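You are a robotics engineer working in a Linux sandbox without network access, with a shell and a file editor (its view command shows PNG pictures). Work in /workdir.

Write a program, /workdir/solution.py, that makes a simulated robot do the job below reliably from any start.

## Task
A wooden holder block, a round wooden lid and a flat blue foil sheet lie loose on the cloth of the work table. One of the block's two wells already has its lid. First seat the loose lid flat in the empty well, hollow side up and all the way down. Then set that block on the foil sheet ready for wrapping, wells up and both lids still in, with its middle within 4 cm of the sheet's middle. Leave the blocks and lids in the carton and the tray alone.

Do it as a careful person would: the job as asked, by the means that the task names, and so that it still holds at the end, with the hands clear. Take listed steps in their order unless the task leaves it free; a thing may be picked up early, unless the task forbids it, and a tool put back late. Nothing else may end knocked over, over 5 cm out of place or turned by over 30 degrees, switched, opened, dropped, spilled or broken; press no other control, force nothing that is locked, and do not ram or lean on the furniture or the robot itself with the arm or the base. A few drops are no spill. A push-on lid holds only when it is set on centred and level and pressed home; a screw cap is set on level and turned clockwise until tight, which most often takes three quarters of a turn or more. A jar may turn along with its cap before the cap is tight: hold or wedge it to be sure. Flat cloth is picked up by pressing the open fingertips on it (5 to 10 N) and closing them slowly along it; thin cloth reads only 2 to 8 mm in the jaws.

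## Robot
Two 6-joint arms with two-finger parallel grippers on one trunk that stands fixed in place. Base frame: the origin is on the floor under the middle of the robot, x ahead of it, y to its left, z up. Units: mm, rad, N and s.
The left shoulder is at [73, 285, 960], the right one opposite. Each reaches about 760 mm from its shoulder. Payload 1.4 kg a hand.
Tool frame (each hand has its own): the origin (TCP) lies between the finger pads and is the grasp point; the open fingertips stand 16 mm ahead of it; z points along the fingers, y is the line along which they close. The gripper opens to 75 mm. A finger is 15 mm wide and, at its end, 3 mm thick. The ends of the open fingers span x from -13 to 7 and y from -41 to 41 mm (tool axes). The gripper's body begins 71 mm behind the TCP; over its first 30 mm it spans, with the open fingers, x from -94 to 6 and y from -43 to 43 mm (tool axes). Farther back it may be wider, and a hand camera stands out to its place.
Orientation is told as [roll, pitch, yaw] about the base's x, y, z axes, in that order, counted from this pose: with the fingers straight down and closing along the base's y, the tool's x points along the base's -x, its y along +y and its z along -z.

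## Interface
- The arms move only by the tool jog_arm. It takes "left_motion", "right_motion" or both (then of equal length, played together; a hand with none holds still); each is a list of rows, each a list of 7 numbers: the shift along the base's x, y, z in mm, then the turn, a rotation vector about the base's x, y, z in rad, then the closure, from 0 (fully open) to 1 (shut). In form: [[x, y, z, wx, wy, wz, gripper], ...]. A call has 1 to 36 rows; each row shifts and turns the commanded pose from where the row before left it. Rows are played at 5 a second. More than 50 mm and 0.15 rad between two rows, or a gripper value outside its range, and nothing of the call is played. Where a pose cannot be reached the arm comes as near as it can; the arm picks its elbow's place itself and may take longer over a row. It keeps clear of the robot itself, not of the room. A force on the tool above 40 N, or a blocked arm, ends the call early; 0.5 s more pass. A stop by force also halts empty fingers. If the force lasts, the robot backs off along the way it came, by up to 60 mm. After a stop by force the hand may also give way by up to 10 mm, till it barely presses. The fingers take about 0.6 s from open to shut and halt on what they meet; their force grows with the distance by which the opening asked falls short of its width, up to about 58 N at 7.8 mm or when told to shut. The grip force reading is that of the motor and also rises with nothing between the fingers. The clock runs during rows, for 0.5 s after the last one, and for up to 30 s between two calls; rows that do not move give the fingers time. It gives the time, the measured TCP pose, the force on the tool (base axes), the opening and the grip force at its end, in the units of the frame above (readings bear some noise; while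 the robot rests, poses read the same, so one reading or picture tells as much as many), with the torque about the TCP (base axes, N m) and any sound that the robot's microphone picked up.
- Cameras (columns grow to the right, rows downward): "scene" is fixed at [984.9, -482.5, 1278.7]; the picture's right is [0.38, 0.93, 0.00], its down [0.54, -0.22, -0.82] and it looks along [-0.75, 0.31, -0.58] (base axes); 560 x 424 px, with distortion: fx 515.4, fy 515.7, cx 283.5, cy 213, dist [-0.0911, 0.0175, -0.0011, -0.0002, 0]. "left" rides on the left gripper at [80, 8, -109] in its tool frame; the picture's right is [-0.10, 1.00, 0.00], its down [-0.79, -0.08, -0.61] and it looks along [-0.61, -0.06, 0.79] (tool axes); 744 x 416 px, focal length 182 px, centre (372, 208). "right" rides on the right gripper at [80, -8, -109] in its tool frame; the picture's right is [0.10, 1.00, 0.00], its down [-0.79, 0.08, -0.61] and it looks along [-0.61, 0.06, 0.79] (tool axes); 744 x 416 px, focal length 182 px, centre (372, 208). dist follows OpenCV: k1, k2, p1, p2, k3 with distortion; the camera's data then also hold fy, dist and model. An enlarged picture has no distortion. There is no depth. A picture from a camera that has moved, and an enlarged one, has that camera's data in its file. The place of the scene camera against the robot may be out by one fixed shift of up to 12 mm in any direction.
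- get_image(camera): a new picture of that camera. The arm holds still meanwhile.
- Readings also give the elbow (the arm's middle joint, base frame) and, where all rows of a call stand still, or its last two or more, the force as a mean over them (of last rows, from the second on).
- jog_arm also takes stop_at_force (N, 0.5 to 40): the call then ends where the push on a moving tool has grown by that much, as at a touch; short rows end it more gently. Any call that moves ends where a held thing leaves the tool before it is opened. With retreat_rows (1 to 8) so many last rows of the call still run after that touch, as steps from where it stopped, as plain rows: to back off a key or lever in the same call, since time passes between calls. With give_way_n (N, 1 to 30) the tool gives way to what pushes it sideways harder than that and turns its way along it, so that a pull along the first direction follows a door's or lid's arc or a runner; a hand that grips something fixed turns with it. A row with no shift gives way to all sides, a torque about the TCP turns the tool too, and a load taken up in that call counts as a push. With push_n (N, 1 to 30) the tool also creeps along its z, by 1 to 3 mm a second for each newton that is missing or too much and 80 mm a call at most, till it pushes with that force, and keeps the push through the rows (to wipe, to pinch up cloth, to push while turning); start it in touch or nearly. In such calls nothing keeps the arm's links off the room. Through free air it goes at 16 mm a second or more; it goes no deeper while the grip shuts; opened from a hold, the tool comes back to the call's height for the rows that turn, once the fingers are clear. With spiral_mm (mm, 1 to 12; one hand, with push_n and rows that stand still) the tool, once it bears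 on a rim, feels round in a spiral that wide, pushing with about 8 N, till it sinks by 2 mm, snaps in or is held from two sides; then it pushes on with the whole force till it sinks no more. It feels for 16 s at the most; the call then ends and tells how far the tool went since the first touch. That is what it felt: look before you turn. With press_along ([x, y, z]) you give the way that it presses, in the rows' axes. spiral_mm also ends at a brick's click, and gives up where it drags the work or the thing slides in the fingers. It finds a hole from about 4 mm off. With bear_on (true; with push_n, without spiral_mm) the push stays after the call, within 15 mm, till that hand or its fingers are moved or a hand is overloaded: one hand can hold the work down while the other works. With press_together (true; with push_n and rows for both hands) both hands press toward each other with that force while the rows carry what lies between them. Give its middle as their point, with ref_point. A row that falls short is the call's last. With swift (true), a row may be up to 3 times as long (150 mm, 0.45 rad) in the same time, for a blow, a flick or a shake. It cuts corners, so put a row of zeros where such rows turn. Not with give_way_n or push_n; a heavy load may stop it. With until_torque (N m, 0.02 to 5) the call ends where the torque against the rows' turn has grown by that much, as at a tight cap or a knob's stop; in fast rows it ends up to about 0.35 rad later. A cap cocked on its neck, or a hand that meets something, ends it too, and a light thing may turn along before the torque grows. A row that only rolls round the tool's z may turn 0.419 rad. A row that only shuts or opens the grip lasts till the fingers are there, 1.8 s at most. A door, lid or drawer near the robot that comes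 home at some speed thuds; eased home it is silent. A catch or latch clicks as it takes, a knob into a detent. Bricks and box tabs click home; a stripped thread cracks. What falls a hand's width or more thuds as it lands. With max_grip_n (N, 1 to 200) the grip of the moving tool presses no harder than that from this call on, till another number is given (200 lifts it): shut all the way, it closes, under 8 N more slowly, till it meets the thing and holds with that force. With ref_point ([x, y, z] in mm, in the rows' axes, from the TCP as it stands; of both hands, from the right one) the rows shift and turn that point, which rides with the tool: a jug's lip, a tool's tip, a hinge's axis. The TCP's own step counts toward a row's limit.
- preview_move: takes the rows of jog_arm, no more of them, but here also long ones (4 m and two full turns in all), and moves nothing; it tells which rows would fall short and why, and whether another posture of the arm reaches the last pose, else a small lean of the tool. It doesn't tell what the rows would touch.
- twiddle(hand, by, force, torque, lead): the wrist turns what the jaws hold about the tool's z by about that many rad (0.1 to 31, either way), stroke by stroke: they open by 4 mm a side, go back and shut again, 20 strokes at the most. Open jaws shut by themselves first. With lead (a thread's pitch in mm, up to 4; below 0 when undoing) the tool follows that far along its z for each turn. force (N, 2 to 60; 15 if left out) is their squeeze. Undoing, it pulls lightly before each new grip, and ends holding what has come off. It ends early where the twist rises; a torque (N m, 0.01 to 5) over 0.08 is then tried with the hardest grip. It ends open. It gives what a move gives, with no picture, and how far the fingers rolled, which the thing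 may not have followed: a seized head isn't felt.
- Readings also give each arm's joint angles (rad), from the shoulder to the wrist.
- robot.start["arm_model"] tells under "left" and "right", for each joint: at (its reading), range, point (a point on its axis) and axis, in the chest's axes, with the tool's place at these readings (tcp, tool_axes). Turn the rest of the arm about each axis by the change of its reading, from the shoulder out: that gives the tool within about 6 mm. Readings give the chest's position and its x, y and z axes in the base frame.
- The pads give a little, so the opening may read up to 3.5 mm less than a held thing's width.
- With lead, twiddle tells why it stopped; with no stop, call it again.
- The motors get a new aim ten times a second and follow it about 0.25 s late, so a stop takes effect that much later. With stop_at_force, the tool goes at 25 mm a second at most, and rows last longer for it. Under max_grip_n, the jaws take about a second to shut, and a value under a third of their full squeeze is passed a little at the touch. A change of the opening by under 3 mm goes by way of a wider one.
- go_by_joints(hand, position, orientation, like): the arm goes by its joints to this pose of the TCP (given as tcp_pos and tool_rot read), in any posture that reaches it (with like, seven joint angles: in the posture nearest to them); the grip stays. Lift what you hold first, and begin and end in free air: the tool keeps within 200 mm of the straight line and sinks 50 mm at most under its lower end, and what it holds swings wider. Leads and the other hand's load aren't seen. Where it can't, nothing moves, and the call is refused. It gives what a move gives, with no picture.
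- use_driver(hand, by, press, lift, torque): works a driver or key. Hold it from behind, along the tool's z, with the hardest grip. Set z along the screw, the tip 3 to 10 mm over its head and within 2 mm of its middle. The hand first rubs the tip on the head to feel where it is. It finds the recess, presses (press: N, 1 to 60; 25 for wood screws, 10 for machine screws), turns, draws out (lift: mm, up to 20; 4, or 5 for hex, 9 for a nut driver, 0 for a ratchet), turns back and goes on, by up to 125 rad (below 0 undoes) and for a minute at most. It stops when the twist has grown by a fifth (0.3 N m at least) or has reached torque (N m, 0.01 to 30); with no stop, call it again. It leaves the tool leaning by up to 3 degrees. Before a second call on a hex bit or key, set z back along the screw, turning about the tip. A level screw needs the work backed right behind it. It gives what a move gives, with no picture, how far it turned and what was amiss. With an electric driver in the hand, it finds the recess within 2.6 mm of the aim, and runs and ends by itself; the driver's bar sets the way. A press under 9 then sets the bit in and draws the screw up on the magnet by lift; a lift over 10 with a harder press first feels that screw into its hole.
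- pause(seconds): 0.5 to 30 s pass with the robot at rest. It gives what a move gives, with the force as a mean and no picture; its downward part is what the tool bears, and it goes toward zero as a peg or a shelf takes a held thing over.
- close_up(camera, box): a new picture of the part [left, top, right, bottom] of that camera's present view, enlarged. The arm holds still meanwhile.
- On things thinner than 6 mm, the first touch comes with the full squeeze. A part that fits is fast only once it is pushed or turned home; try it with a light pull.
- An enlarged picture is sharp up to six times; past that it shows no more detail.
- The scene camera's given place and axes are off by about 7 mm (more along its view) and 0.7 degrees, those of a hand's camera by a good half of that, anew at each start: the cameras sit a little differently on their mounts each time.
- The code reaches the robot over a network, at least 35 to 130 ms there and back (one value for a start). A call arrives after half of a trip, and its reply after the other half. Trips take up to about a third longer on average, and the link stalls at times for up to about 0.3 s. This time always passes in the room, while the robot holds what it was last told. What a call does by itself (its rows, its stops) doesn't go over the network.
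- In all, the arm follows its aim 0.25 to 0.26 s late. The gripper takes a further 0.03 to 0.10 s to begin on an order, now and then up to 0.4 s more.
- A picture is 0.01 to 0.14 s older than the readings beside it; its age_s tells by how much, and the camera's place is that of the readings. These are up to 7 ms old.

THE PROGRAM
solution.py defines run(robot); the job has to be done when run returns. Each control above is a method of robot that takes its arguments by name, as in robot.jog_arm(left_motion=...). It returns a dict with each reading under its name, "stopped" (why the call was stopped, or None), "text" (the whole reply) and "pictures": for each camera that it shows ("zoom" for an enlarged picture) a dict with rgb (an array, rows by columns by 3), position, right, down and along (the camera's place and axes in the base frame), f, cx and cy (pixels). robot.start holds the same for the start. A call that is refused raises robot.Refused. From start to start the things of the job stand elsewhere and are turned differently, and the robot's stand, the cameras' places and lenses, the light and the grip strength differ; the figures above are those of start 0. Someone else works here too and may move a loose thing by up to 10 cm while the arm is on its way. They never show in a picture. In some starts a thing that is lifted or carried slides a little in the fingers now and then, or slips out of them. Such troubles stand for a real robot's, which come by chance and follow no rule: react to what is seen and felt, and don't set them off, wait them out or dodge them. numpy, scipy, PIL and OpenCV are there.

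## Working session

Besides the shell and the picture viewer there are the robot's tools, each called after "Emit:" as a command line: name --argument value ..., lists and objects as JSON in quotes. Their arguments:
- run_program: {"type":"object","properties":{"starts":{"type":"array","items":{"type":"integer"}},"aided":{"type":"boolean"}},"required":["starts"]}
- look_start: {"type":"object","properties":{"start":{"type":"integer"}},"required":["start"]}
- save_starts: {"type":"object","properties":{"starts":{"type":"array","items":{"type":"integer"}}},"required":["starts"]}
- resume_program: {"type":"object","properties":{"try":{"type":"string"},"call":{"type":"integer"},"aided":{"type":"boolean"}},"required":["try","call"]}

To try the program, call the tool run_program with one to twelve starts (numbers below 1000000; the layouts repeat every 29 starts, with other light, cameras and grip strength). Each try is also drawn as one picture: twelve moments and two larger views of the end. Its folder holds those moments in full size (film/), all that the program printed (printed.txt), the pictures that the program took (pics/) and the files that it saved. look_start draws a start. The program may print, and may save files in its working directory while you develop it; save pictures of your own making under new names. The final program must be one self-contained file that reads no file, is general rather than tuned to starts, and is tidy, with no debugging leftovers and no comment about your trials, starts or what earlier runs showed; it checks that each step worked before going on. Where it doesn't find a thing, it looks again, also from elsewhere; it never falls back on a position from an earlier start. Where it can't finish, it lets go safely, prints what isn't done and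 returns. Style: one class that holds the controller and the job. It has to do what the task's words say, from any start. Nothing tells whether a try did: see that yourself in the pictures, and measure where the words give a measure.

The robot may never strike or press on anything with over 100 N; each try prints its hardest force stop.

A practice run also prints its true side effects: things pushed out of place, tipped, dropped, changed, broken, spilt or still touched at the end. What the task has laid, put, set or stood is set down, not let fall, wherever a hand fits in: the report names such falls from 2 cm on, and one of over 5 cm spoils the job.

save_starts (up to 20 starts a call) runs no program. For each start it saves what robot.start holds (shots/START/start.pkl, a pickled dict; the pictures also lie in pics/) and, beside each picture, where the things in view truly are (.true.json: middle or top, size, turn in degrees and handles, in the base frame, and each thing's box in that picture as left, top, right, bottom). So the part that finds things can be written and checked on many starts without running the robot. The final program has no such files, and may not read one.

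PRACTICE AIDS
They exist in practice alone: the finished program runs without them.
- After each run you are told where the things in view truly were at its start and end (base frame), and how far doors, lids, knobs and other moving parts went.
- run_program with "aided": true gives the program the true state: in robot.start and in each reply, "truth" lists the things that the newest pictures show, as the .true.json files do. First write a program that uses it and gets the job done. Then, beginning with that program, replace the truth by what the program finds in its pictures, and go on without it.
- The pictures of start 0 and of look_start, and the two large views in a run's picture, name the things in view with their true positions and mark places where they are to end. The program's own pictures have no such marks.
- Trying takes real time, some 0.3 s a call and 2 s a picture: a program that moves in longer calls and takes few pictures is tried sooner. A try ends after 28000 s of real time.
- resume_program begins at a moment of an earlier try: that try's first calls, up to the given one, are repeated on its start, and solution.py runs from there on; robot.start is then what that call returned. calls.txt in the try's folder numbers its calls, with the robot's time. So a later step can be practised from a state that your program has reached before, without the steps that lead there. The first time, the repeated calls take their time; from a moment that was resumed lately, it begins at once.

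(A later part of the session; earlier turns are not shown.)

```bash
cd /workdir && ls && ls dev runs | head -80 && cat dev/core.py
```

```text
dev
pics
runs
shots
solution.py
start0
dev:
__pycache__
a1.py
a2.py
a3.py
a4.py
a5.py
a6.py
a7.py
base.py
core.py
dbg.py
kin.py
lg.sh
ls.py
m.png
mont.py
show.py
tile.py
vis.py

runs:
003_start0
004_start0
004_start1
005_start0
005_start1
005_start12
005_start16
005_start2
005_start20
005_start25
005_start3
005_start31
005_start5
005_start6
005_start7
006_start1
006_start12
007_start4
008_start1
008_start25
009_start1
009_start25
"""Seat the loose lid in the holder block, then set the block on the blue foil sheet."""
from types import SimpleNamespace as Record

import cv2
import numpy as np
from scipy.spatial.transform import Rotation

UP = np.array([0.0, 0.0, 1.0])
FINGERS_DOWN = np.diag([-1.0, 1.0, -1.0])
JOINTS = [0, 1, 3, 4, 5, 6]
TIP = np.array([7.0, 0.0, 14.0])
TIP_THICKNESS = 3.1
TABLE_Z = 720.0
BLOCK_HEIGHT = 32.6
WELLS = (21.3, -21.8)


def turn(vector):
    return Rotation.from_rotvec(vector).as_matrix()


def turn_between(old, new):
    return Rotation.from_matrix(new @ old.T).as_rotvec()


def attitude(yaw, tilt, roll=0.0):
    return turn(UP * yaw) @ turn([0, -tilt, 0]) @ turn([roll, 0, 0]) @ FINGERS_DOWN


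def circle(radius, z, x=0.0):
    a = np.linspace(0, 2 * np.pi, 48, endpoint=False)
    return np.c_[x + radius * np.cos(a), radius * np.sin(a), np.full(len(a), z)]


def oblong(half_length, half_width, z, corner=3.0):
    a = (np.arange(4)[:, None] + np.linspace(0.01, 0.99, 4)).ravel() * np.pi / 2
    way = np.c_[np.cos(a), np.sin(a)]
    return np.c_[np.sign(way) * [half_length - corner, half_width - corner] + corner * way, np.full(len(a), z)]


BLOCK = Record(name="block", height=BLOCK_HEIGHT, radius=52.0,
               body=np.vstack([oblong(46, 22.5, 31.8), oblong(46, 22.5, 0.7)]),
               rims=[(circle(19.8, BLOCK_HEIGHT, x), -1) for x in WELLS] + [(oblong(45.7, 22.2, BLOCK_HEIGHT), 1)])
LID = Record(name="lid", height=11.0, radius=19.0,
             body=np.vstack([circle(r, z) for r, z in ((18.45, 10.65), (19, 9.3), (19, 3), (18.1, 1), (17, 0))]),
             rims=[(circle(12.65, 11.05), -1), (circle(18.45, 10.65), 1)])


class Core:
    def __init__(self, robot):
        self.robot = robot
        self.reading = robot.start
        self.scene = robot.start["pictures"]["scene"]
        self.hands = {name: self.new_hand(name) for name in ("left", "right")}
        self.hand = self.hands["right"]

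    def new_hand(self, name):
        pos, rot = self.read_pose(name)
        picture = self.robot.start["pictures"][name]
        camera = self.camera_of(picture)
        return Record(name=name, model=self.robot.start["arm_model"][name], aim=(pos, rot), opening=75.0,
                      lag=np.outer([-1, 1], [3, 14, 7, 5, 3, 4]) * 1e-3,
                      camera=camera, camera_pos=(camera.pos - pos) @ rot, camera_axes=camera.axes @ rot,
                      camera_shift=np.zeros(3), wrist_error=np.zeros(3))

    # ---- arm
    def read_pose(self, name=None):
        name = name or self.hand.name
        rot = Rotation.from_euler("xyz", self.reading[name + "_tool_rot"]).as_matrix()
        return np.array(self.reading[name + "_tcp_pos"], float), rot @ FINGERS_DOWN

    def joints(self):
        return np.array(self.reading[self.hand.name + "_joint angles"])[JOINTS]

    def width(self):
        return self.reading[self.hand.name + "_gripper_width"]

    def forward(self, angles):
        model = self.hand.model
        rot, shift, points, axes = np.eye(3), np.zeros(3), [], []
        for joint, angle in zip(JOINTS, angles):
            points.append(rot @ model["point"][joint] + shift)
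            axes.append(rot @ model["axis"][joint])
            step = turn(axes[-1] * (angle - model["at"][joint]))
            rot, shift = step @ rot, step @ (shift - points[-1]) + points[-1]
        pos = rot @ model["tcp"] + shift
        jacobian = np.vstack([np.cross(axes, pos - np.array(points)).T, np.transpose(axes)])
        return pos + self.reading["chest position"], rot @ np.transpose(model["tool_axes"]), jacobian

    def inverse(self, pos, rot, angles=None):
        angles = self.joints() if angles is None else angles
        low, high = np.array(self.hand.model["range"])[JOINTS].T
        weight = np.repeat([1.0, 200.0], 3)
        for _ in range(30):
            at, facing, jacobian = self.forward(angles)
            miss = weight * np.r_[pos - at, turn_between(facing, rot)]
            if np.linalg.norm(miss) < 0.1:
                return angles
            jacobian = jacobian * weight[:, None]
            step = np.linalg.solve(jacobian.T @ jacobian + 25 * np.eye(6), jacobian.T @ miss)
            angles = np.clip(angles + step / max(1, np.abs(step).max() / 0.4), low, high)
        return None

    def lean(self, angles=None):
        jacobian = self.forward(self.joints() if angles is None else angles)[2]
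        return turn(jacobian[3:, 3:] @ self.hand.wrist_error)

    def pose(self):
        pos, rot = self.read_pose()
        return pos, self.lean() @ rot

    def play_rows(self, rows):
        self.reading = self.robot.jog_arm(**{self.hand.name + "_motion": np.asarray(rows).tolist()})
        if self.reading["stopped"]:
            self.hand.aim = self.read_pose()
        return not self.reading["stopped"]

    def move(self, pos, rot, step=30.0, fine=False, press=0.0):
        hand = self.hand
        start, angles = self.read_pose(), self.joints()
        if fine:
            jacobian = self.forward(angles)[2]
            weight, free = np.repeat([1.0, 30.0], 3), [0, 1, 3, 4, 5]
            miss = np.r_[pos - start[0], turn_between(self.pose()[1], rot)]
            change = np.zeros(6)
            change[free] = np.linalg.lstsq(jacobian[:, free] * weight[:, None], miss * weight, rcond=None)[0]
        else:
            goal = self.inverse(pos, self.lean().T @ rot)
            if goal is not None:
                goal = self.inverse(pos, self.lean(goal).T @ rot, goal)
            if goal is None:
                return False
            change = goal - angles
        lead = hand.lag.mean(0) + np.ptp(hand.lag, axis=0) / 2 * np.clip(change / (np.array([2,1.5,3,6,6,6])*1e-3), -1, 1)
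        here = self.forward(angles)
        there = self.forward(angles + change + lead - here[2][2] * press / 80e3)
        aim = (start[0] + there[0] - here[0], turn(turn_between(here[1], there[1])) @ start[1])
        way = np.r_[aim[0] - hand.aim[0], turn_between(hand.aim[1], aim[1])]
        count = min(34, int(max(np.linalg.norm(way[:3]), 250 * np.linalg.norm(way[3:])) / step) + 1)
        hand.aim = aim
        shares = np.r_[np.ones(count), [0.4, 0.1] if count > 1 else [0.2]]
        if not self.play_rows([[*way * share, 1 - hand.opening / 75] for share in shares / shares.sum()]):
            return False
        if not press:
            self.learn_friction(angles, change)
        return True

    def learn_friction(self, before, change):
        hand = self.hand
        pos, rot = self.read_pose()
        angles = self.joints()
        here = self.forward(angles)
        aimed = self.inverse(here[0] + hand.aim[0] - pos, hand.aim[1] @ rot.T @ here[1])
        if aimed is None:
            return
        lag, moved = aimed - angles, angles - before
        for edge, way in zip(hand.lag, (-1, 1)):
            edge += 0.4 * (lag - edge) * ((way * moved > 0.002) | (way * (lag - edge) > 0))
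            edge += way * 0.001 * ((way * change > 0.002) & (way * moved < 0.001))
        hand.lag[:] = hand.lag.mean(0) + np.outer([-0.5, 0.5], np.clip(hand.lag[1] - hand.lag[0], 0.003, 0.06))

    def grip(self, opening, **limits):
        self.hand.opening = opening
        self.reading = self.robot.jog_arm(**{self.hand.name + "_motion": [[0.0] * 6 + [1 - opening / 75]]}, **limits)

    # ---- pictures
    @staticmethod
    def camera_of(picture):
        u, _, v = np.linalg.svd(np.array([picture["right"], picture["down"], picture["along"]], float))
        return Record(pos=np.array(picture["position"], float), axes=u @ v,
                      focal=np.array([picture["f"], picture.get("fy", picture["f"])], float),
                      centre=np.array([picture["cx"], picture["cy"]], float),
                      size=np.array(picture["rgb"].shape[1::-1]))

    @staticmethod
    def project(view, points):
        local = (points - view.pos) @ view.axes.T
        return view.centre + view.focal * local[..., :2] / np.maximum(local[..., 2:], 1.0)

    @staticmethod
    def rays(view, pixels):
        flat = (np.asarray(pixels, float) - view.centre) / view.focal
        return np.concatenate([flat, np.ones_like(flat[..., :1])], -1) @ view.axes

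    def on_level(self, view, pixels, z):
        rays = self.rays(view, pixels)
        return view.pos + rays * (z - view.pos[2]) / np.minimum(rays[..., 2:], -1e-3)

    @staticmethod
    def scale(view, point):
        return view.focal[0] / max((point - view.pos) @ view.axes[2], 20.0)

    @staticmethod
    def sample(image, pixels):
        pixels = np.float32(pixels)
        values = cv2.remap(np.float32(image), pixels[..., 0], pixels[..., 1], cv2.INTER_LINEAR,
                           borderMode=cv2.BORDER_REPLICATE)
        return values.reshape(pixels.shape[:-1])

    def hand_camera(self):
        hand = self.hand
        pos, rot = self.pose()
        return Record(**{**vars(hand.camera), "pos": pos + rot @ (hand.camera_pos + hand.camera_shift),
                         "axes": hand.camera_axes @ rot.T})

    def look(self, name, point=None, radius=60.0):
        camera = self.camera_of(self.scene) if name == "scene" else self.hand_camera()
        if point is None:
            picture = self.robot.get_image(camera=name)["pictures"][name]
        else:
            half = camera.size * np.clip(radius * self.scale(camera, point) / camera.size[1], 1 / 12, 0.45)
            middle = np.clip(self.project(camera, point), half, camera.size - half)
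            box = np.r_[middle - half, middle + half].tolist()
            picture = self.robot.close_up(camera=name, box=box)["pictures"]["zoom"]
        view = self.develop(picture)
        view.pos, view.axes, view.name = camera.pos, camera.axes, name
        return view

    def develop(self, picture):
        view, rgb = self.camera_of(picture), picture["rgb"]
        if "dist" in picture:
            matrix = np.array([[view.focal[0], 0, view.centre[0]], [0, view.focal[1], view.centre[1]], [0, 0, 1]])
            rgb = cv2.undistort(rgb, matrix, np.array(picture["dist"], float))
        view.raw = rgb
        rgb = cv2.GaussianBlur(np.float32(rgb), (0, 0), 0.8)
        grey = rgb[::4, ::4].reshape(-1, 3)
        grey = grey[np.ptp(grey, axis=1) < 0.2 * grey.max(1)]
        grey = grey[grey[:, 1] > 0.6 * np.percentile(grey[:, 1], 90)]
        red, green, blue = cv2.split(rgb / np.median(grey, 0))
        view.light, view.tint = (red + green + blue) / 3, red - blue
        view.warmth = view.tint / (red + blue + 0.1)
        view.wood = (view.warmth > 0.085) & (green > blue) & (view.light > 0.2)
        view.dark = (view.light < 0.48) & (np.abs(view.warmth) < 0.08)
        return view

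    def place_roughly(self, view, shape, pos, yaws, radius):
        scale = self.scale(view, pos)
        shrink = min(1.0, 0.6 / scale)
        wood = cv2.resize(np.float32(view.wood), None, fx=shrink, fy=shrink, interpolation=cv2.INTER_AREA)
        middle = self.project(view, pos)
        rows, columns = np.indices(wood.shape) / shrink
        far = np.hypot(columns - middle[0], rows - middle[1]) > radius * scale
        border, best = max(2, int(5 * scale * shrink)), None
        for yaw in yaws:
            rot = turn(UP * yaw)
            outline = (self.project(view, shape.body @ rot.T + pos) - middle) * shrink
            half = int(np.abs(outline).max()) + border + 2
            inside = np.zeros((2 * half + 1, 2 * half + 1), np.float32)
            cv2.fillConvexPoly(inside, cv2.convexHull(np.int32(np.round(outline + half))), 1)
            around = cv2.dilate(inside, np.ones((2 * border + 1, 2 * border + 1))) - inside
            match = cv2.filter2D(wood, -1, inside / inside.sum() - around / around.sum(),
                                 borderType=cv2.BORDER_CONSTANT)
            match[far] = -1
            _, score, _, at = cv2.minMaxLoc(match)
            if best is None or score > best.score:
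                best = Record(shape=shape, score=score, rot=rot,
                              pos=self.on_level(view, (np.array(at) + 0.5) / shrink - 0.5, pos[2]))
        return best

    def outline(self, view, thing):
        pixels = np.float32(self.project(view, thing.shape.body @ thing.rot.T + thing.pos))
        order = cv2.convexHull(pixels, returnPoints=False)[:, 0]
        return pixels[order], thing.shape.body[order]

    @staticmethod
    def depth_in(outline, pixels):
        return np.array([cv2.pointPolygonTest(outline, (float(u), float(v)), True) for u, v in pixels])

    def model_edges(self, view, thing, hidden_by):
        outline, loop = self.outline(view, thing)
        points, normals, kinds = [], [], []
        for kind, (loop, sign) in enumerate([(loop, 1)] + thing.shape.rims):
            loop = np.vstack([loop, loop[:1]])
            pixels = self.project(view, loop @ thing.rot.T + thing.pos)
            sides = np.diff(pixels, axis=0)
            lengths = np.linalg.norm(sides, axis=1) + 1e-9
            run, count = np.r_[0, np.cumsum(lengths)], 45 if kind else 90
            at = (np.arange(count) + 0.5) * run[-1] / count
            i = np.searchsorted(run, at) - 1
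            normal = np.c_[sides[i, 1], -sides[i, 0]] / lengths[i, None]
            points.append(loop[i] + (loop[i + 1] - loop[i]) * ((at - run[i]) / lengths[i])[:, None])
            normals.append(normal * sign * np.sign(np.sum(normal * (pixels[i] - pixels.mean(0)))))
            kinds.append(np.full(count, kind))
        points, normals, kinds = np.vstack(points), np.vstack(normals), np.concatenate(kinds)
        pixels, scale = self.project(view, points @ thing.rot.T + thing.pos), self.scale(view, thing.pos)
        keep = (kinds == 0) | (self.depth_in(outline, pixels) > 1.2 * scale)
        keep &= ((pixels > 3) & (pixels < view.size - 4)).all(1)
        if hidden_by:
            keep &= self.depth_in(self.outline(view, hidden_by)[0], pixels) < -1.2 * scale
        return points[keep], normals[keep], kinds[keep], pixels[keep]

    def fit(self, view, guess, reaches=(5, 3, 2, 1.2, 0.8), hidden_by=None):
        thing = Record(shape=guess.shape, pos=guess.pos, rot=guess.rot, score=0.0)
        fingers = cv2.dilate(np.float32(view.dark), np.ones((5, 5)))
        prior = np.repeat([1 / 50 ** 2, 1 / 0.1 ** 2], 3)
        for reach in reaches:
            points, normals, kinds, pixels = self.model_edges(view, thing, hidden_by)
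            if len(points) < 30:
                return thing
            scale = self.scale(view, thing.pos)
            span = max(3, int(reach * scale))
            steps = np.arange(-span - 2.0, span + 3)
            lines = pixels[:, None] + steps[None, :, None] * normals[:, None]
            profile = np.where(kinds[:, None] == 0, self.sample(view.tint, lines), self.sample(view.light, lines))
            fall = (profile[:, :-2] - profile[:, 2:]) / 2
            before, at, after = fall[:, :-2], fall[:, 1:-1], fall[:, 2:]
            usable = (at >= before) & (at > after)
            usable &= (kinds[:, None] == 0) | (self.sample(fingers, lines)[:, 2:-2] < 0.5)
            merit = at * usable * np.exp(-0.5 * (steps[2:-2] / span) ** 2)
            pick = np.arange(len(points)), merit.argmax(1)
            before, at, after = before[pick], at[pick], after[pick]
            offset = steps[2:-2][pick[1]] + np.clip((before - after) / (2 * (before - 2 * at + after) - 1e-9), -0.5, 0.5)
            edge, seen = pixels + offset[:, None] * normals, merit[pick] > 0.006
            for tolerance in reach * np.array([0.5, 0.5, 0.25, 0.25, 0.25]):
                arms = points @ thing.rot.T
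                local = (arms + thing.pos - view.pos) @ view.axes.T
                miss = np.sum((edge - self.project(view, arms + thing.pos)) * normals, 1) / scale
                pull = normals * view.focal / local[:, 2:] / scale
                pull = np.c_[pull, -np.sum(pull * local[:, :2], 1) / local[:, 2]] @ view.axes
                jacobian = np.c_[pull, np.cross(arms, pull)]
                weight = seen * np.clip(at / 0.02, 0, 1) / (1 + (miss / tolerance) ** 2) ** 2 / 0.3 ** 2
                change = np.linalg.solve(jacobian.T @ (jacobian * weight[:, None]) + np.diag(prior),
                                         jacobian.T @ (weight * miss)
                                         + prior * np.r_[guess.pos - thing.pos, turn_between(thing.rot, guess.rot)])
                thing.pos, thing.rot = thing.pos + change[:3], turn(change[3:]) @ thing.rot
        good = seen & (np.abs(miss) < max(0.4, 1 / scale))
        thing.score, thing.points, thing.good, thing.kinds = good.mean(), points, good, kinds
        return thing

    def find_fingertips(self):
        pos, rot = self.pose()
        view = self.look(self.hand.name, pos + rot @ TIP, 36)
        _, labels, stats, _ = cv2.connectedComponentsWithStats(np.uint8(view.light < 0.55))
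        reaching_in = stats[:, cv2.CC_STAT_TOP] + stats[:, cv2.CC_STAT_HEIGHT] == view.size[1]
        rows, columns = np.nonzero(reaching_in[labels] & (labels > 0))
        rays = self.rays(view, np.c_[columns, rows]) @ rot
        camera = (view.pos - pos) @ rot
        angle, side = np.arctan2(-rays[:, 0], rays[:, 2]), rays[:, 1] / np.hypot(rays[:, 0], rays[:, 2])
        apart, distance = self.width() + TIP_THICKNESS, np.linalg.norm(TIP - camera)
        tips = []
        for y in (-apart / 2, apart / 2):
            finger = np.abs(camera[1] + side * distance - y) < 18
            if finger.sum() < 200:
                return False
            end = finger & (angle < angle[finger].min() + 1.2 / distance)
            tips.append((angle[end].min(), side[end].mean(), np.ptp(side[end]) * distance))
        angle, side, thickness = np.transpose(tips)
        seen = camera + apart / (side[1] - side[0]) * np.array([-np.sin(angle.mean()), side.mean(), np.cos(angle.mean())])
        print("tips", seen.round(1), thickness.round(1), (np.ptp(angle) * distance).round(2))
        if np.ptp(angle) * distance > 1.5 or np.abs(thickness - 3.3).max() > 1.2 or np.linalg.norm(seen - TIP) > 22:
            return False
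        self.hand.camera_shift = self.hand.camera_shift + TIP - seen
        return True

    def level_by(self, thing):
        correction = np.cross(thing.rot[:, 2], UP)
        self.hand.wrist_error += np.linalg.solve(self.forward(self.joints())[2][3:, 3:], correction)
        pos = self.pose()[0]
        thing.pos, thing.rot = pos + turn(correction) @ (thing.pos - pos), turn(correction) @ thing.rot
```

```bash
cd /workdir && cat solution.py && cat dev/dbg.py dev/show.py dev/tile.py dev/lg.sh
```

```text
import sys; sys.path.insert(0,'/workdir/dev')
from core import *
from dbg import *
def run(robot):
    sys.stdout=open('log.txt','w',buffering=1)
    j=Core(robot); l,b=truth(robot.start)
    lid=np.array([*l[0]['centre'][:2],720.]); blk=np.array([*b[0]['centre'][:2],720.])
    j.hand=j.hands['left']; j.move(np.array([280,330,960.]),attitude(0,0)); j.hand=j.hands['right']
    rad=lambda p: np.arctan2(p[1]+300,p[0]-60)
    dist=lambda p: np.hypot(p[1]+300,p[0]-60)
    tilt=max(0,(max(dist(lid),dist(blk))-463)/240); print('tilt',tilt)
    j.move(blk+[0,20,100],attitude(rad(blk),tilt)); print(j.find_fingertips())
    v=j.look('right',blk+UP*16,75); B=j.fit(v,j.place_roughly(v,BLOCK,blk,[np.pi/2],50)); j.level_by(B)
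    R=attitude(rad(lid),tilt); Y=turn(UP*rad(lid))
    j.move(lid+UP*80,R); j.move(lid+UP*45,R); j.grip(52)
    want=np.array([-5,0,7.])
    for i in range(10):
        v=j.look('right',lid+UP*5,32); L=j.fit(v,j.place_roughly(v,LID,lid,[0],30)); lid=L.pos
        p,r=j.pose(); e=(p+r@TIP-lid)@Y-want
        0 and print('err',e,'%.2f'%L.score,j.hand.lag[:,:4].ravel()*1e3)
        if (abs(e)<[2,2,1]).all(): break
        j.move(lid+Y@want-r@TIP+UP*(4 if e[2]>10 else 0),R,fine=True,step=8)
    j.grip(0,max_grip_n=30); print('w',j.width(),j.reading['right_finger_force'],tt(j.reading))
    def held(tag,L):
        v=j.look('right',L.pos+UP*5,25); L=j.fit(v,L); p,r=j.pose()
        print(tag,'tip-lid',(p+r@TIP-L.pos)@r@attitude(0,tilt).T,'n',np.degrees(L.rot[:2,2]),'%.2f'%L.score,j.width(),tt(j.reading)); overlay(j,v,[L],tag)
        return (L.pos-p)@r,r.T@L.rot
    hp,hr=held('grip',L)
    def H():
        p,r=j.pose(); return Record(shape=LID,pos=p+r@hp,rot=r@hr)
    j.move(j.pose()[0]+UP*45,R,step=12); hp,hr=held('lift',H())
    R=attitude(rad(blk),tilt); Y=turn(UP*rad(blk))
    well=B.pos+B.rot@[WELLS[0],0,BLOCK_HEIGHT]
    j.move(well+UP*14-R@hp,R,step=20)
    def see(pr=1):
        nonlocal B,well
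        v=j.look('right',(B.pos+UP*20+well)/2,45); L=j.fit(v,H(),(1.5,1,.8)); B=j.fit(v,B,hidden_by=L); well=B.pos+B.rot@[WELLS[0],0,BLOCK_HEIGHT]
        if pr: print('  lid-well',(L.pos-well)@Y,'%.2f %.2f'%(L.score,B.score),j.reading['right_force'],tt(j.reading))
        return v,L
    for n,(mode,off) in enumerate((('servo',[1.5,0,0]),('servo',[-1,1.5,0]),('wig',[1.5,0,0]),('wig',[-1,1.5,0]),('spiral',[1.5,1,0]))):
        print(mode,off)
        for i in range(5):
            v,L=see(0); e=(H().pos-well)@Y-off-UP*2
            if (abs(e)<[1.2,1.2,2]).all(): break
            j.move(j.pose()[0]-Y@e,R,fine=True,step=8)
        j.move(j.pose()[0]-UP*(e[2]+2),R,fine=True,step=3,press=1); v,L=see()
        if mode=='servo':
            for i in range(6):
                e=H().pos-well
                if e[2]<-1.8: break
                j.move(j.pose()[0]-e*[1.2,1.2,0],R,fine=True,step=3,press=.8); v,L=see()
        if mode=='wig':
            for i in range(2):
                a=np.arange(25)*np.pi/3; r=np.minimum(np.linspace(0,5,25),np.linspace(18,0,25)); P=np.c_[r*np.cos(a),r*np.sin(a)]
                j.play_rows([[*d,0,0,0,0,1] for d in np.diff(P,axis=0)]); v,L=see()
                if (H().pos-well)[2]<-1.8: break
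        if mode=='spiral':
            j.reading=robot.jog_arm(right_motion=[[0,0,0,0,0,0,1]]*3,push_n=3,spiral_mm=4,press_along=[0,0,-1]); print(j.reading['stopped'],[l for l in j.reading['text'].split('\n') if not l.startswith(('left','right','chest'))]); v,L=see()
        overlay(j,v,[L,B],'in')
        if n<4: j.move(j.pose()[0]+UP*10,R,fine=True,step=5)
    j.grip(48); print(tt(j.reading))
    overlay(j,j.look('right',well,40),[],'rel')
    j.move(j.pose()[0]+UP*50,R); print(tt(j.reading)); overlay(j,j.look('right',well,40),[],'end')
import cv2, numpy as np
np.set_printoptions(precision=1,suppress=True,linewidth=200)
cnt=[0]
def overlay(job,view,things,tag):
    im=view.raw.copy()
    for f in things:
        if not hasattr(f,'points'): continue
        for p,g in zip(job.project(view,f.points@f.rot.T+f.pos),f.good): cv2.circle(im,tuple(int(x*16) for x in p),14,(0,255,0) if g else (255,0,0),-1,cv2.LINE_AA,4)
    cnt[0]+=1
    cv2.putText(im,f'{cnt[0]} {tag}',(5,20),0,.6,(255,255,0),2)
    cv2.imwrite(f'o{cnt[0]:03d}_{tag.split()[0]}.jpg',im[:,:,::-1])
def truth(r):
    T=r['truth']
    lids=[t for t in T if t['name']=='round wooden lid' and t['centre'][0]<720]
    b=[t for t in T if t['name']=='wooden holder block' and t['centre'][1]<0 and t['centre'][0]<700]
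    return lids,b
def tt(r):
    l,b=truth(r)
    return ' '.join(f"{t['name'][-3:]}{[int(x) for x in t['centre']]}t{t['tilt']}" for t in l[:1]+b)
import sys,pickle,cv2,numpy as np
def tile(ims,n,out='/workdir/dev/m.png',sc=1):
    ims=[cv2.resize(i,None,fx=sc,fy=sc,interpolation=cv2.INTER_AREA) for i in ims]
    h=max(i.shape[0] for i in ims); w=max(i.shape[1] for i in ims)
    ims=[cv2.copyMakeBorder(i,0,h-i.shape[0],0,w-i.shape[1],0) for i in ims]
    while len(ims)%n: ims.append(np.zeros_like(ims[0]))
    cv2.imwrite(out,np.vstack([np.hstack(ims[i:i+n]) for i in range(0,len(ims),n)])[:,:,::-1])
def pics(run,tags):
    L=pickle.load(open(f'/workdir/runs/{run}/log.pkl','rb'))
    return [(list(r['pictures'].values())[0],c,tag) for tag,r,c in L if tag in tags]
import sys,cv2,numpy as np
out=sys.argv[1]; n=int(sys.argv[2]); ims=[cv2.imread(f) for f in sys.argv[3:]]
h=max(i.shape[0] for i in ims); w=max(i.shape[1] for i in ims)
ims=[cv2.copyMakeBorder(i,0,h-i.shape[0],0,w-i.shape[1],0) for i in ims]
while len(ims)%n: ims.append(np.zeros_like(ims[0]))
cv2.imwrite(out,np.vstack([np.hstack(ims[i:i+n]) for i in range(0,len(ims),n)]))
#!/bin/bash
for s in "$@"; do echo "== $s"; cat $(ls -d /workdir/runs/*_start$s | tail -1)/log.txt | tr -s ' '; done
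```

View /workdir/start0/pics/000_scene.png

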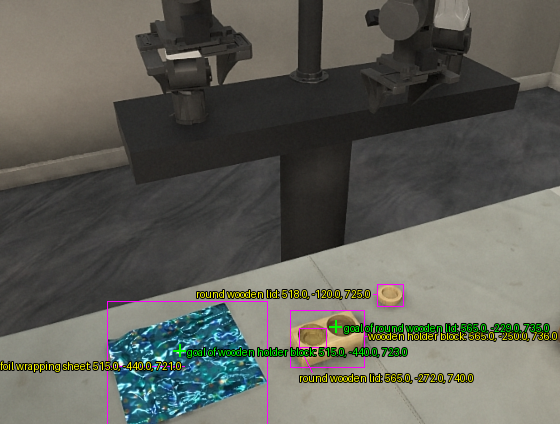

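```bash
cd /workdir && ls runs/009_start1 runs/009_start25 shots/0 && python3 dev/tile.py dev/m.png 2 runs/009_start1/o001_grip.jpg runs/009_start1/o007_in.jpg runs/009_start1/o008_rel.jpg runs/009_start1/o009_end.jpg runs/009_start25/o007_in.jpg runs/009_start25/o009_end.jpg && cat shots/0/pics/*scene*.true.json | head -c 1800
```

```text
runs/009_start1:
calls.txt
film
film.png
log.txt
o001_grip.jpg
o002_lift.jpg
o003_in.jpg
o004_in.jpg
o005_in.jpg
o006_in.jpg
o007_in.jpg
o008_rel.jpg
o009_end.jpg
pics
printed.txt
solution.py

runs/009_start25:
calls.txt
film
film.png
log.txt
o001_grip.jpg
o002_lift.jpg
o003_in.jpg
o004_in.jpg
o005_in.jpg
o006_in.jpg
o007_in.jpg
o008_rel.jpg
o009_end.jpg
pics
printed.txt
solution.py

shots/0:
pics
start.pkl
{"time_s": 0.0, "things": [{"name": "round wooden lid", "centre": [518.0, -120.0, 725.0], "size": [38.0, 38.0, 11.0], "yaw": -68.0, "tilt": 0, "foot_top_z": [720.0, 731.0], "box": [377, 284, 403, 306]}, {"name": "block", "top": [565.0, -229.0, 735.0], "size": [39.0, 39.0], "yaw": -90.0}, {"name": "wooden holder block", "centre": [565.0, -250.0, 736.0], "size": [92.0, 45.0, 33.0], "yaw": -90.0, "tilt": 0, "foot_top_z": [720.0, 753.0], "box": [290, 310, 364, 367]}, {"name": "foil wrapping sheet", "centre": [515.0, -440.0, 721.0], "corners": [[599.0, -525.0, 720.0], [590.0, -346.0, 720.0], [430.0, -355.0, 720.0], [441.0, -531.0, 722.0]], "top_z": 727.0, "own_corners": [[430.0, -355.0, 720.0], [441.0, -531.0, 722.0], [599.0, -525.0, 720.0], [590.0, -346.0, 720.0]], "lies_open": 1.0, "box": [107, 301, 267, 432]}, {"name": "round wooden lid", "centre": [565.0, -272.0, 740.0], "size": [38.0, 38.0, 11.0], "yaw": -90.0, "tilt": 0, "foot_top_z": [735.0, 746.0], "box": [299, 328, 326, 347]}]}
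```

View /workdir/dev/m.png

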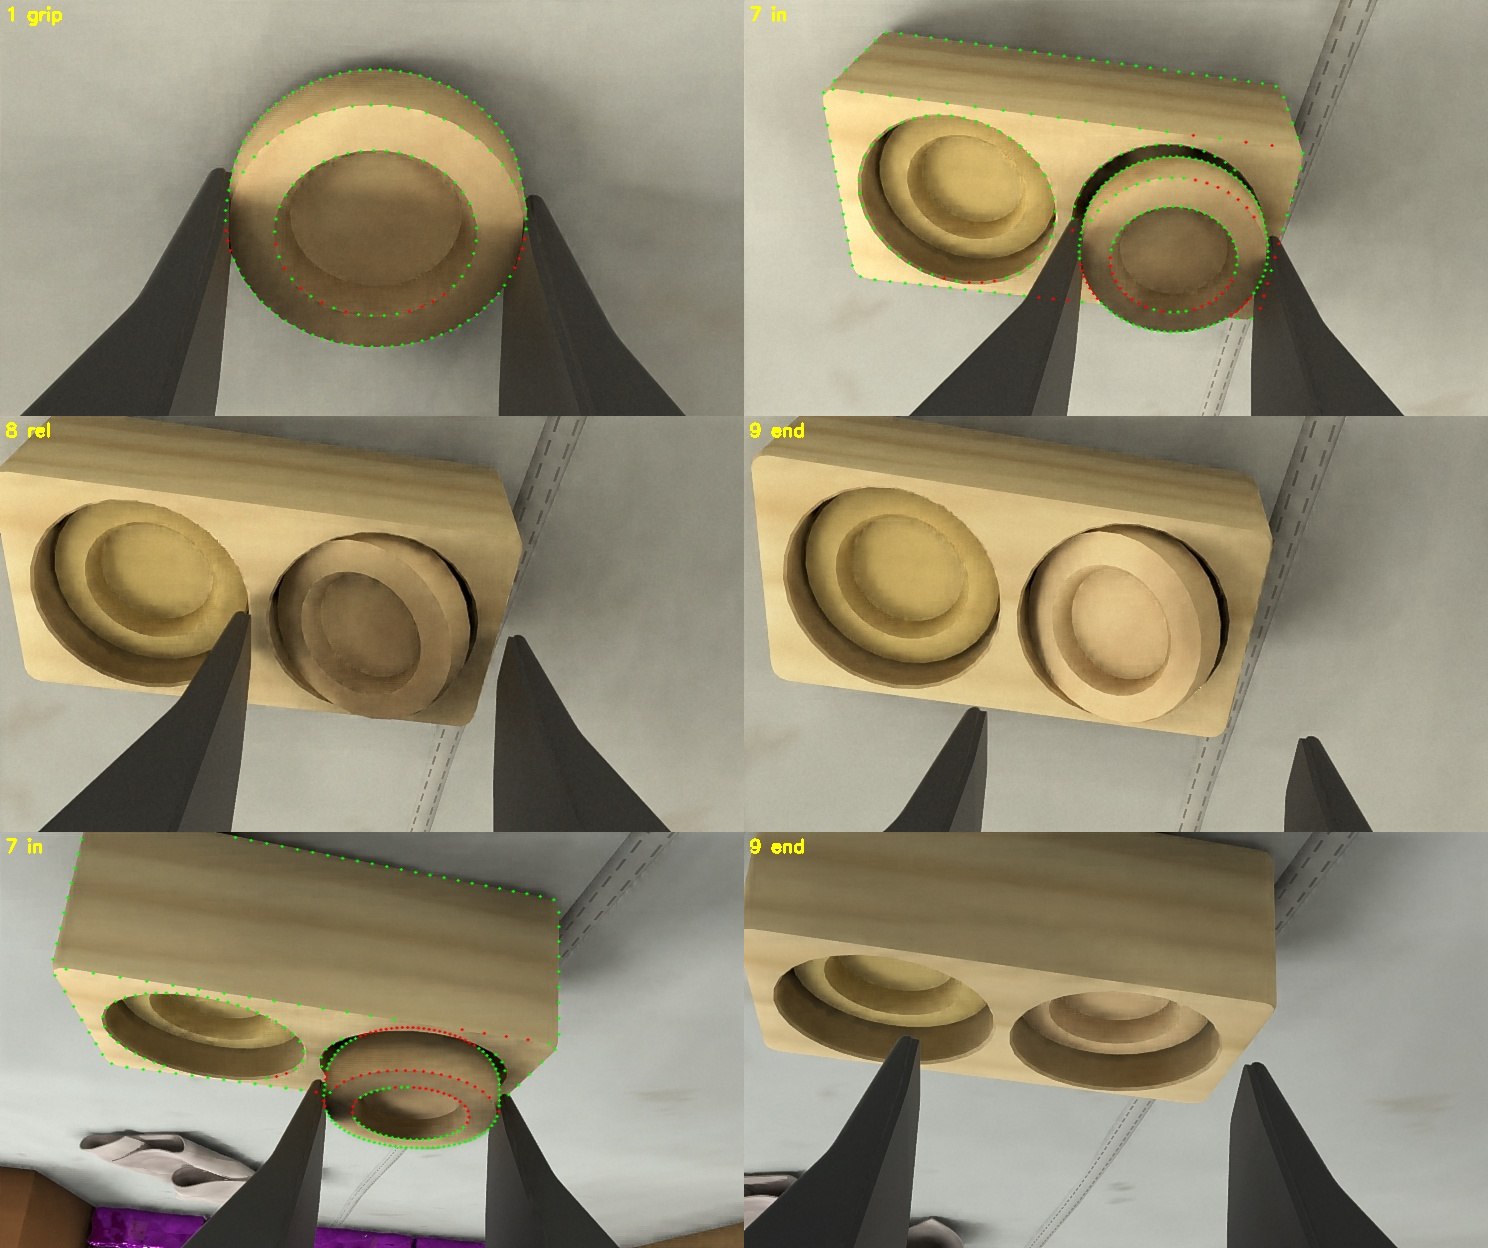

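```bash
cd /workdir && cat > dev/b1.py <<'E'
import sys,pickle,numpy as np,cv2
sys.path.insert(0,'dev')
np.set_printoptions(precision=2,suppress=True,linewidth=200)
for s in (0,2,7,25):
    L=pickle.load(open(f'runs/005_start{s}/log.pkl','rb'))
    out=[]
    for tag,r,c in L:
        if not r.get('pictures'): continue
        p=list(r['pictures'].values())[0]
        rgb=cv2.GaussianBlur(np.float32(p['rgb']),(0,0),.8)
        g=rgb[::4,::4].reshape(-1,3); g=g[np.ptp(g,axis=1)<.2*g.max(1)]; g=g[g[:,1]>.6*np.percentile(g[:,1],90)]
        m=np.median(g,0); out.append(f'{tag}:{m[1]:.0f},{m[0]/m[1]:.2f},{m[2]/m[1]:.2f}')
    print(s,' '.join(out))
st=pickle.load(open('shots/0/start.pkl','rb'))
print(st.keys()); print(np.array(st['arm_model']['right']['range']).T); print(np.array(st['arm_model']['right']['point']))
E
python3 dev/b1.py; cat runs/009_start1/calls.txt | tail -5 | cut -c1-200
```

```text
0 start:150,1.01,0.92 sblk:131,1.01,0.90 slid:136,1.01,0.91 wide:169,1.04,0.91 fing:140,1.05,0.90 fing:150,1.04,0.90 fing:157,1.04,0.90 hlid:140,1.04,0.90 hblk:147,1.05,0.89 hblk:139,1.05,0.89 sblk2:127,1.01,0.90 hblk:153,1.05,0.90 wide2:161,1.04,0.91
2 start:164,1.00,0.95 sblk:147,1.00,0.94 slid:150,1.00,0.95 wide:189,1.02,0.97 fing:193,1.02,0.96 fing:170,1.02,0.96 fing:172,1.02,0.96 hlid:159,1.02,0.96 hblk:182,1.02,0.96 hblk:171,1.02,0.96 sblk2:133,1.00,0.94 hblk:148,1.02,0.96 wide2:192,1.03,0.96
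7 start:193,1.07,0.93 sblk:153,1.08,0.91 slid:152,1.07,0.93 wide:172,1.06,0.94 fing:189,1.06,0.93 fing:190,1.06,0.93 fing:183,1.06,0.93 hlid:162,1.06,0.94 hblk:172,1.06,0.93 hblk:176,1.06,0.93 sblk2:152,1.08,0.92 hblk:173,1.06,0.94 wide2:204,1.07,0.93
25 start:181,0.96,0.99 sblk:175,0.96,0.99 slid:177,0.96,0.99 wide:191,0.98,0.95 fing:169,0.99,0.95 fing:172,0.99,0.95 fing:176,0.99,0.95 hlid:154,0.99,0.95 hblk:175,0.99,0.96 hblk:182,0.99,0.96 sblk2:177,0.96,0.99 hblk:188,0.98,0.96 wide2:188,0.99,0.96
dict_keys(['stopped', 'text', 'time', 'left_tcp_pos', 'left_tool_rot', 'left_force', 'left_torque', 'left_gripper_width', 'left_finger_force', 'left_joint angles', 'left_elbow', 'right_tcp_pos', 'right_tool_rot', 'right_force', 'right_torque', 'right_gripper_width', 'right_finger_force', 'right_joint angles', 'right_elbow', 'chest position', 'chest axes', 'pictures', 'arm_model'])
[[-2.58 -1.54  0.    0.03 -1.54  0.03 -2.06]
 [ 3.02  2.06  0.    3.05  1.54  3.11  2.06]]
[[  60.  -300.   -40.9]
 [  79.7 -303.2    0. ]
 [  79.7 -303.2    0. ]
 [ 103.7 -307.1  262.9]
 [ 348.9 -347.1  306.5]
 [ 388.6 -353.6  232.8]
 [ 349.9 -347.1  197.2]]
86 96.5 s close_up
87 97.9 s jog_arm
88 97.9 s close_up
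89 99.5 s jog_arm
90 99.6 s close_up
```

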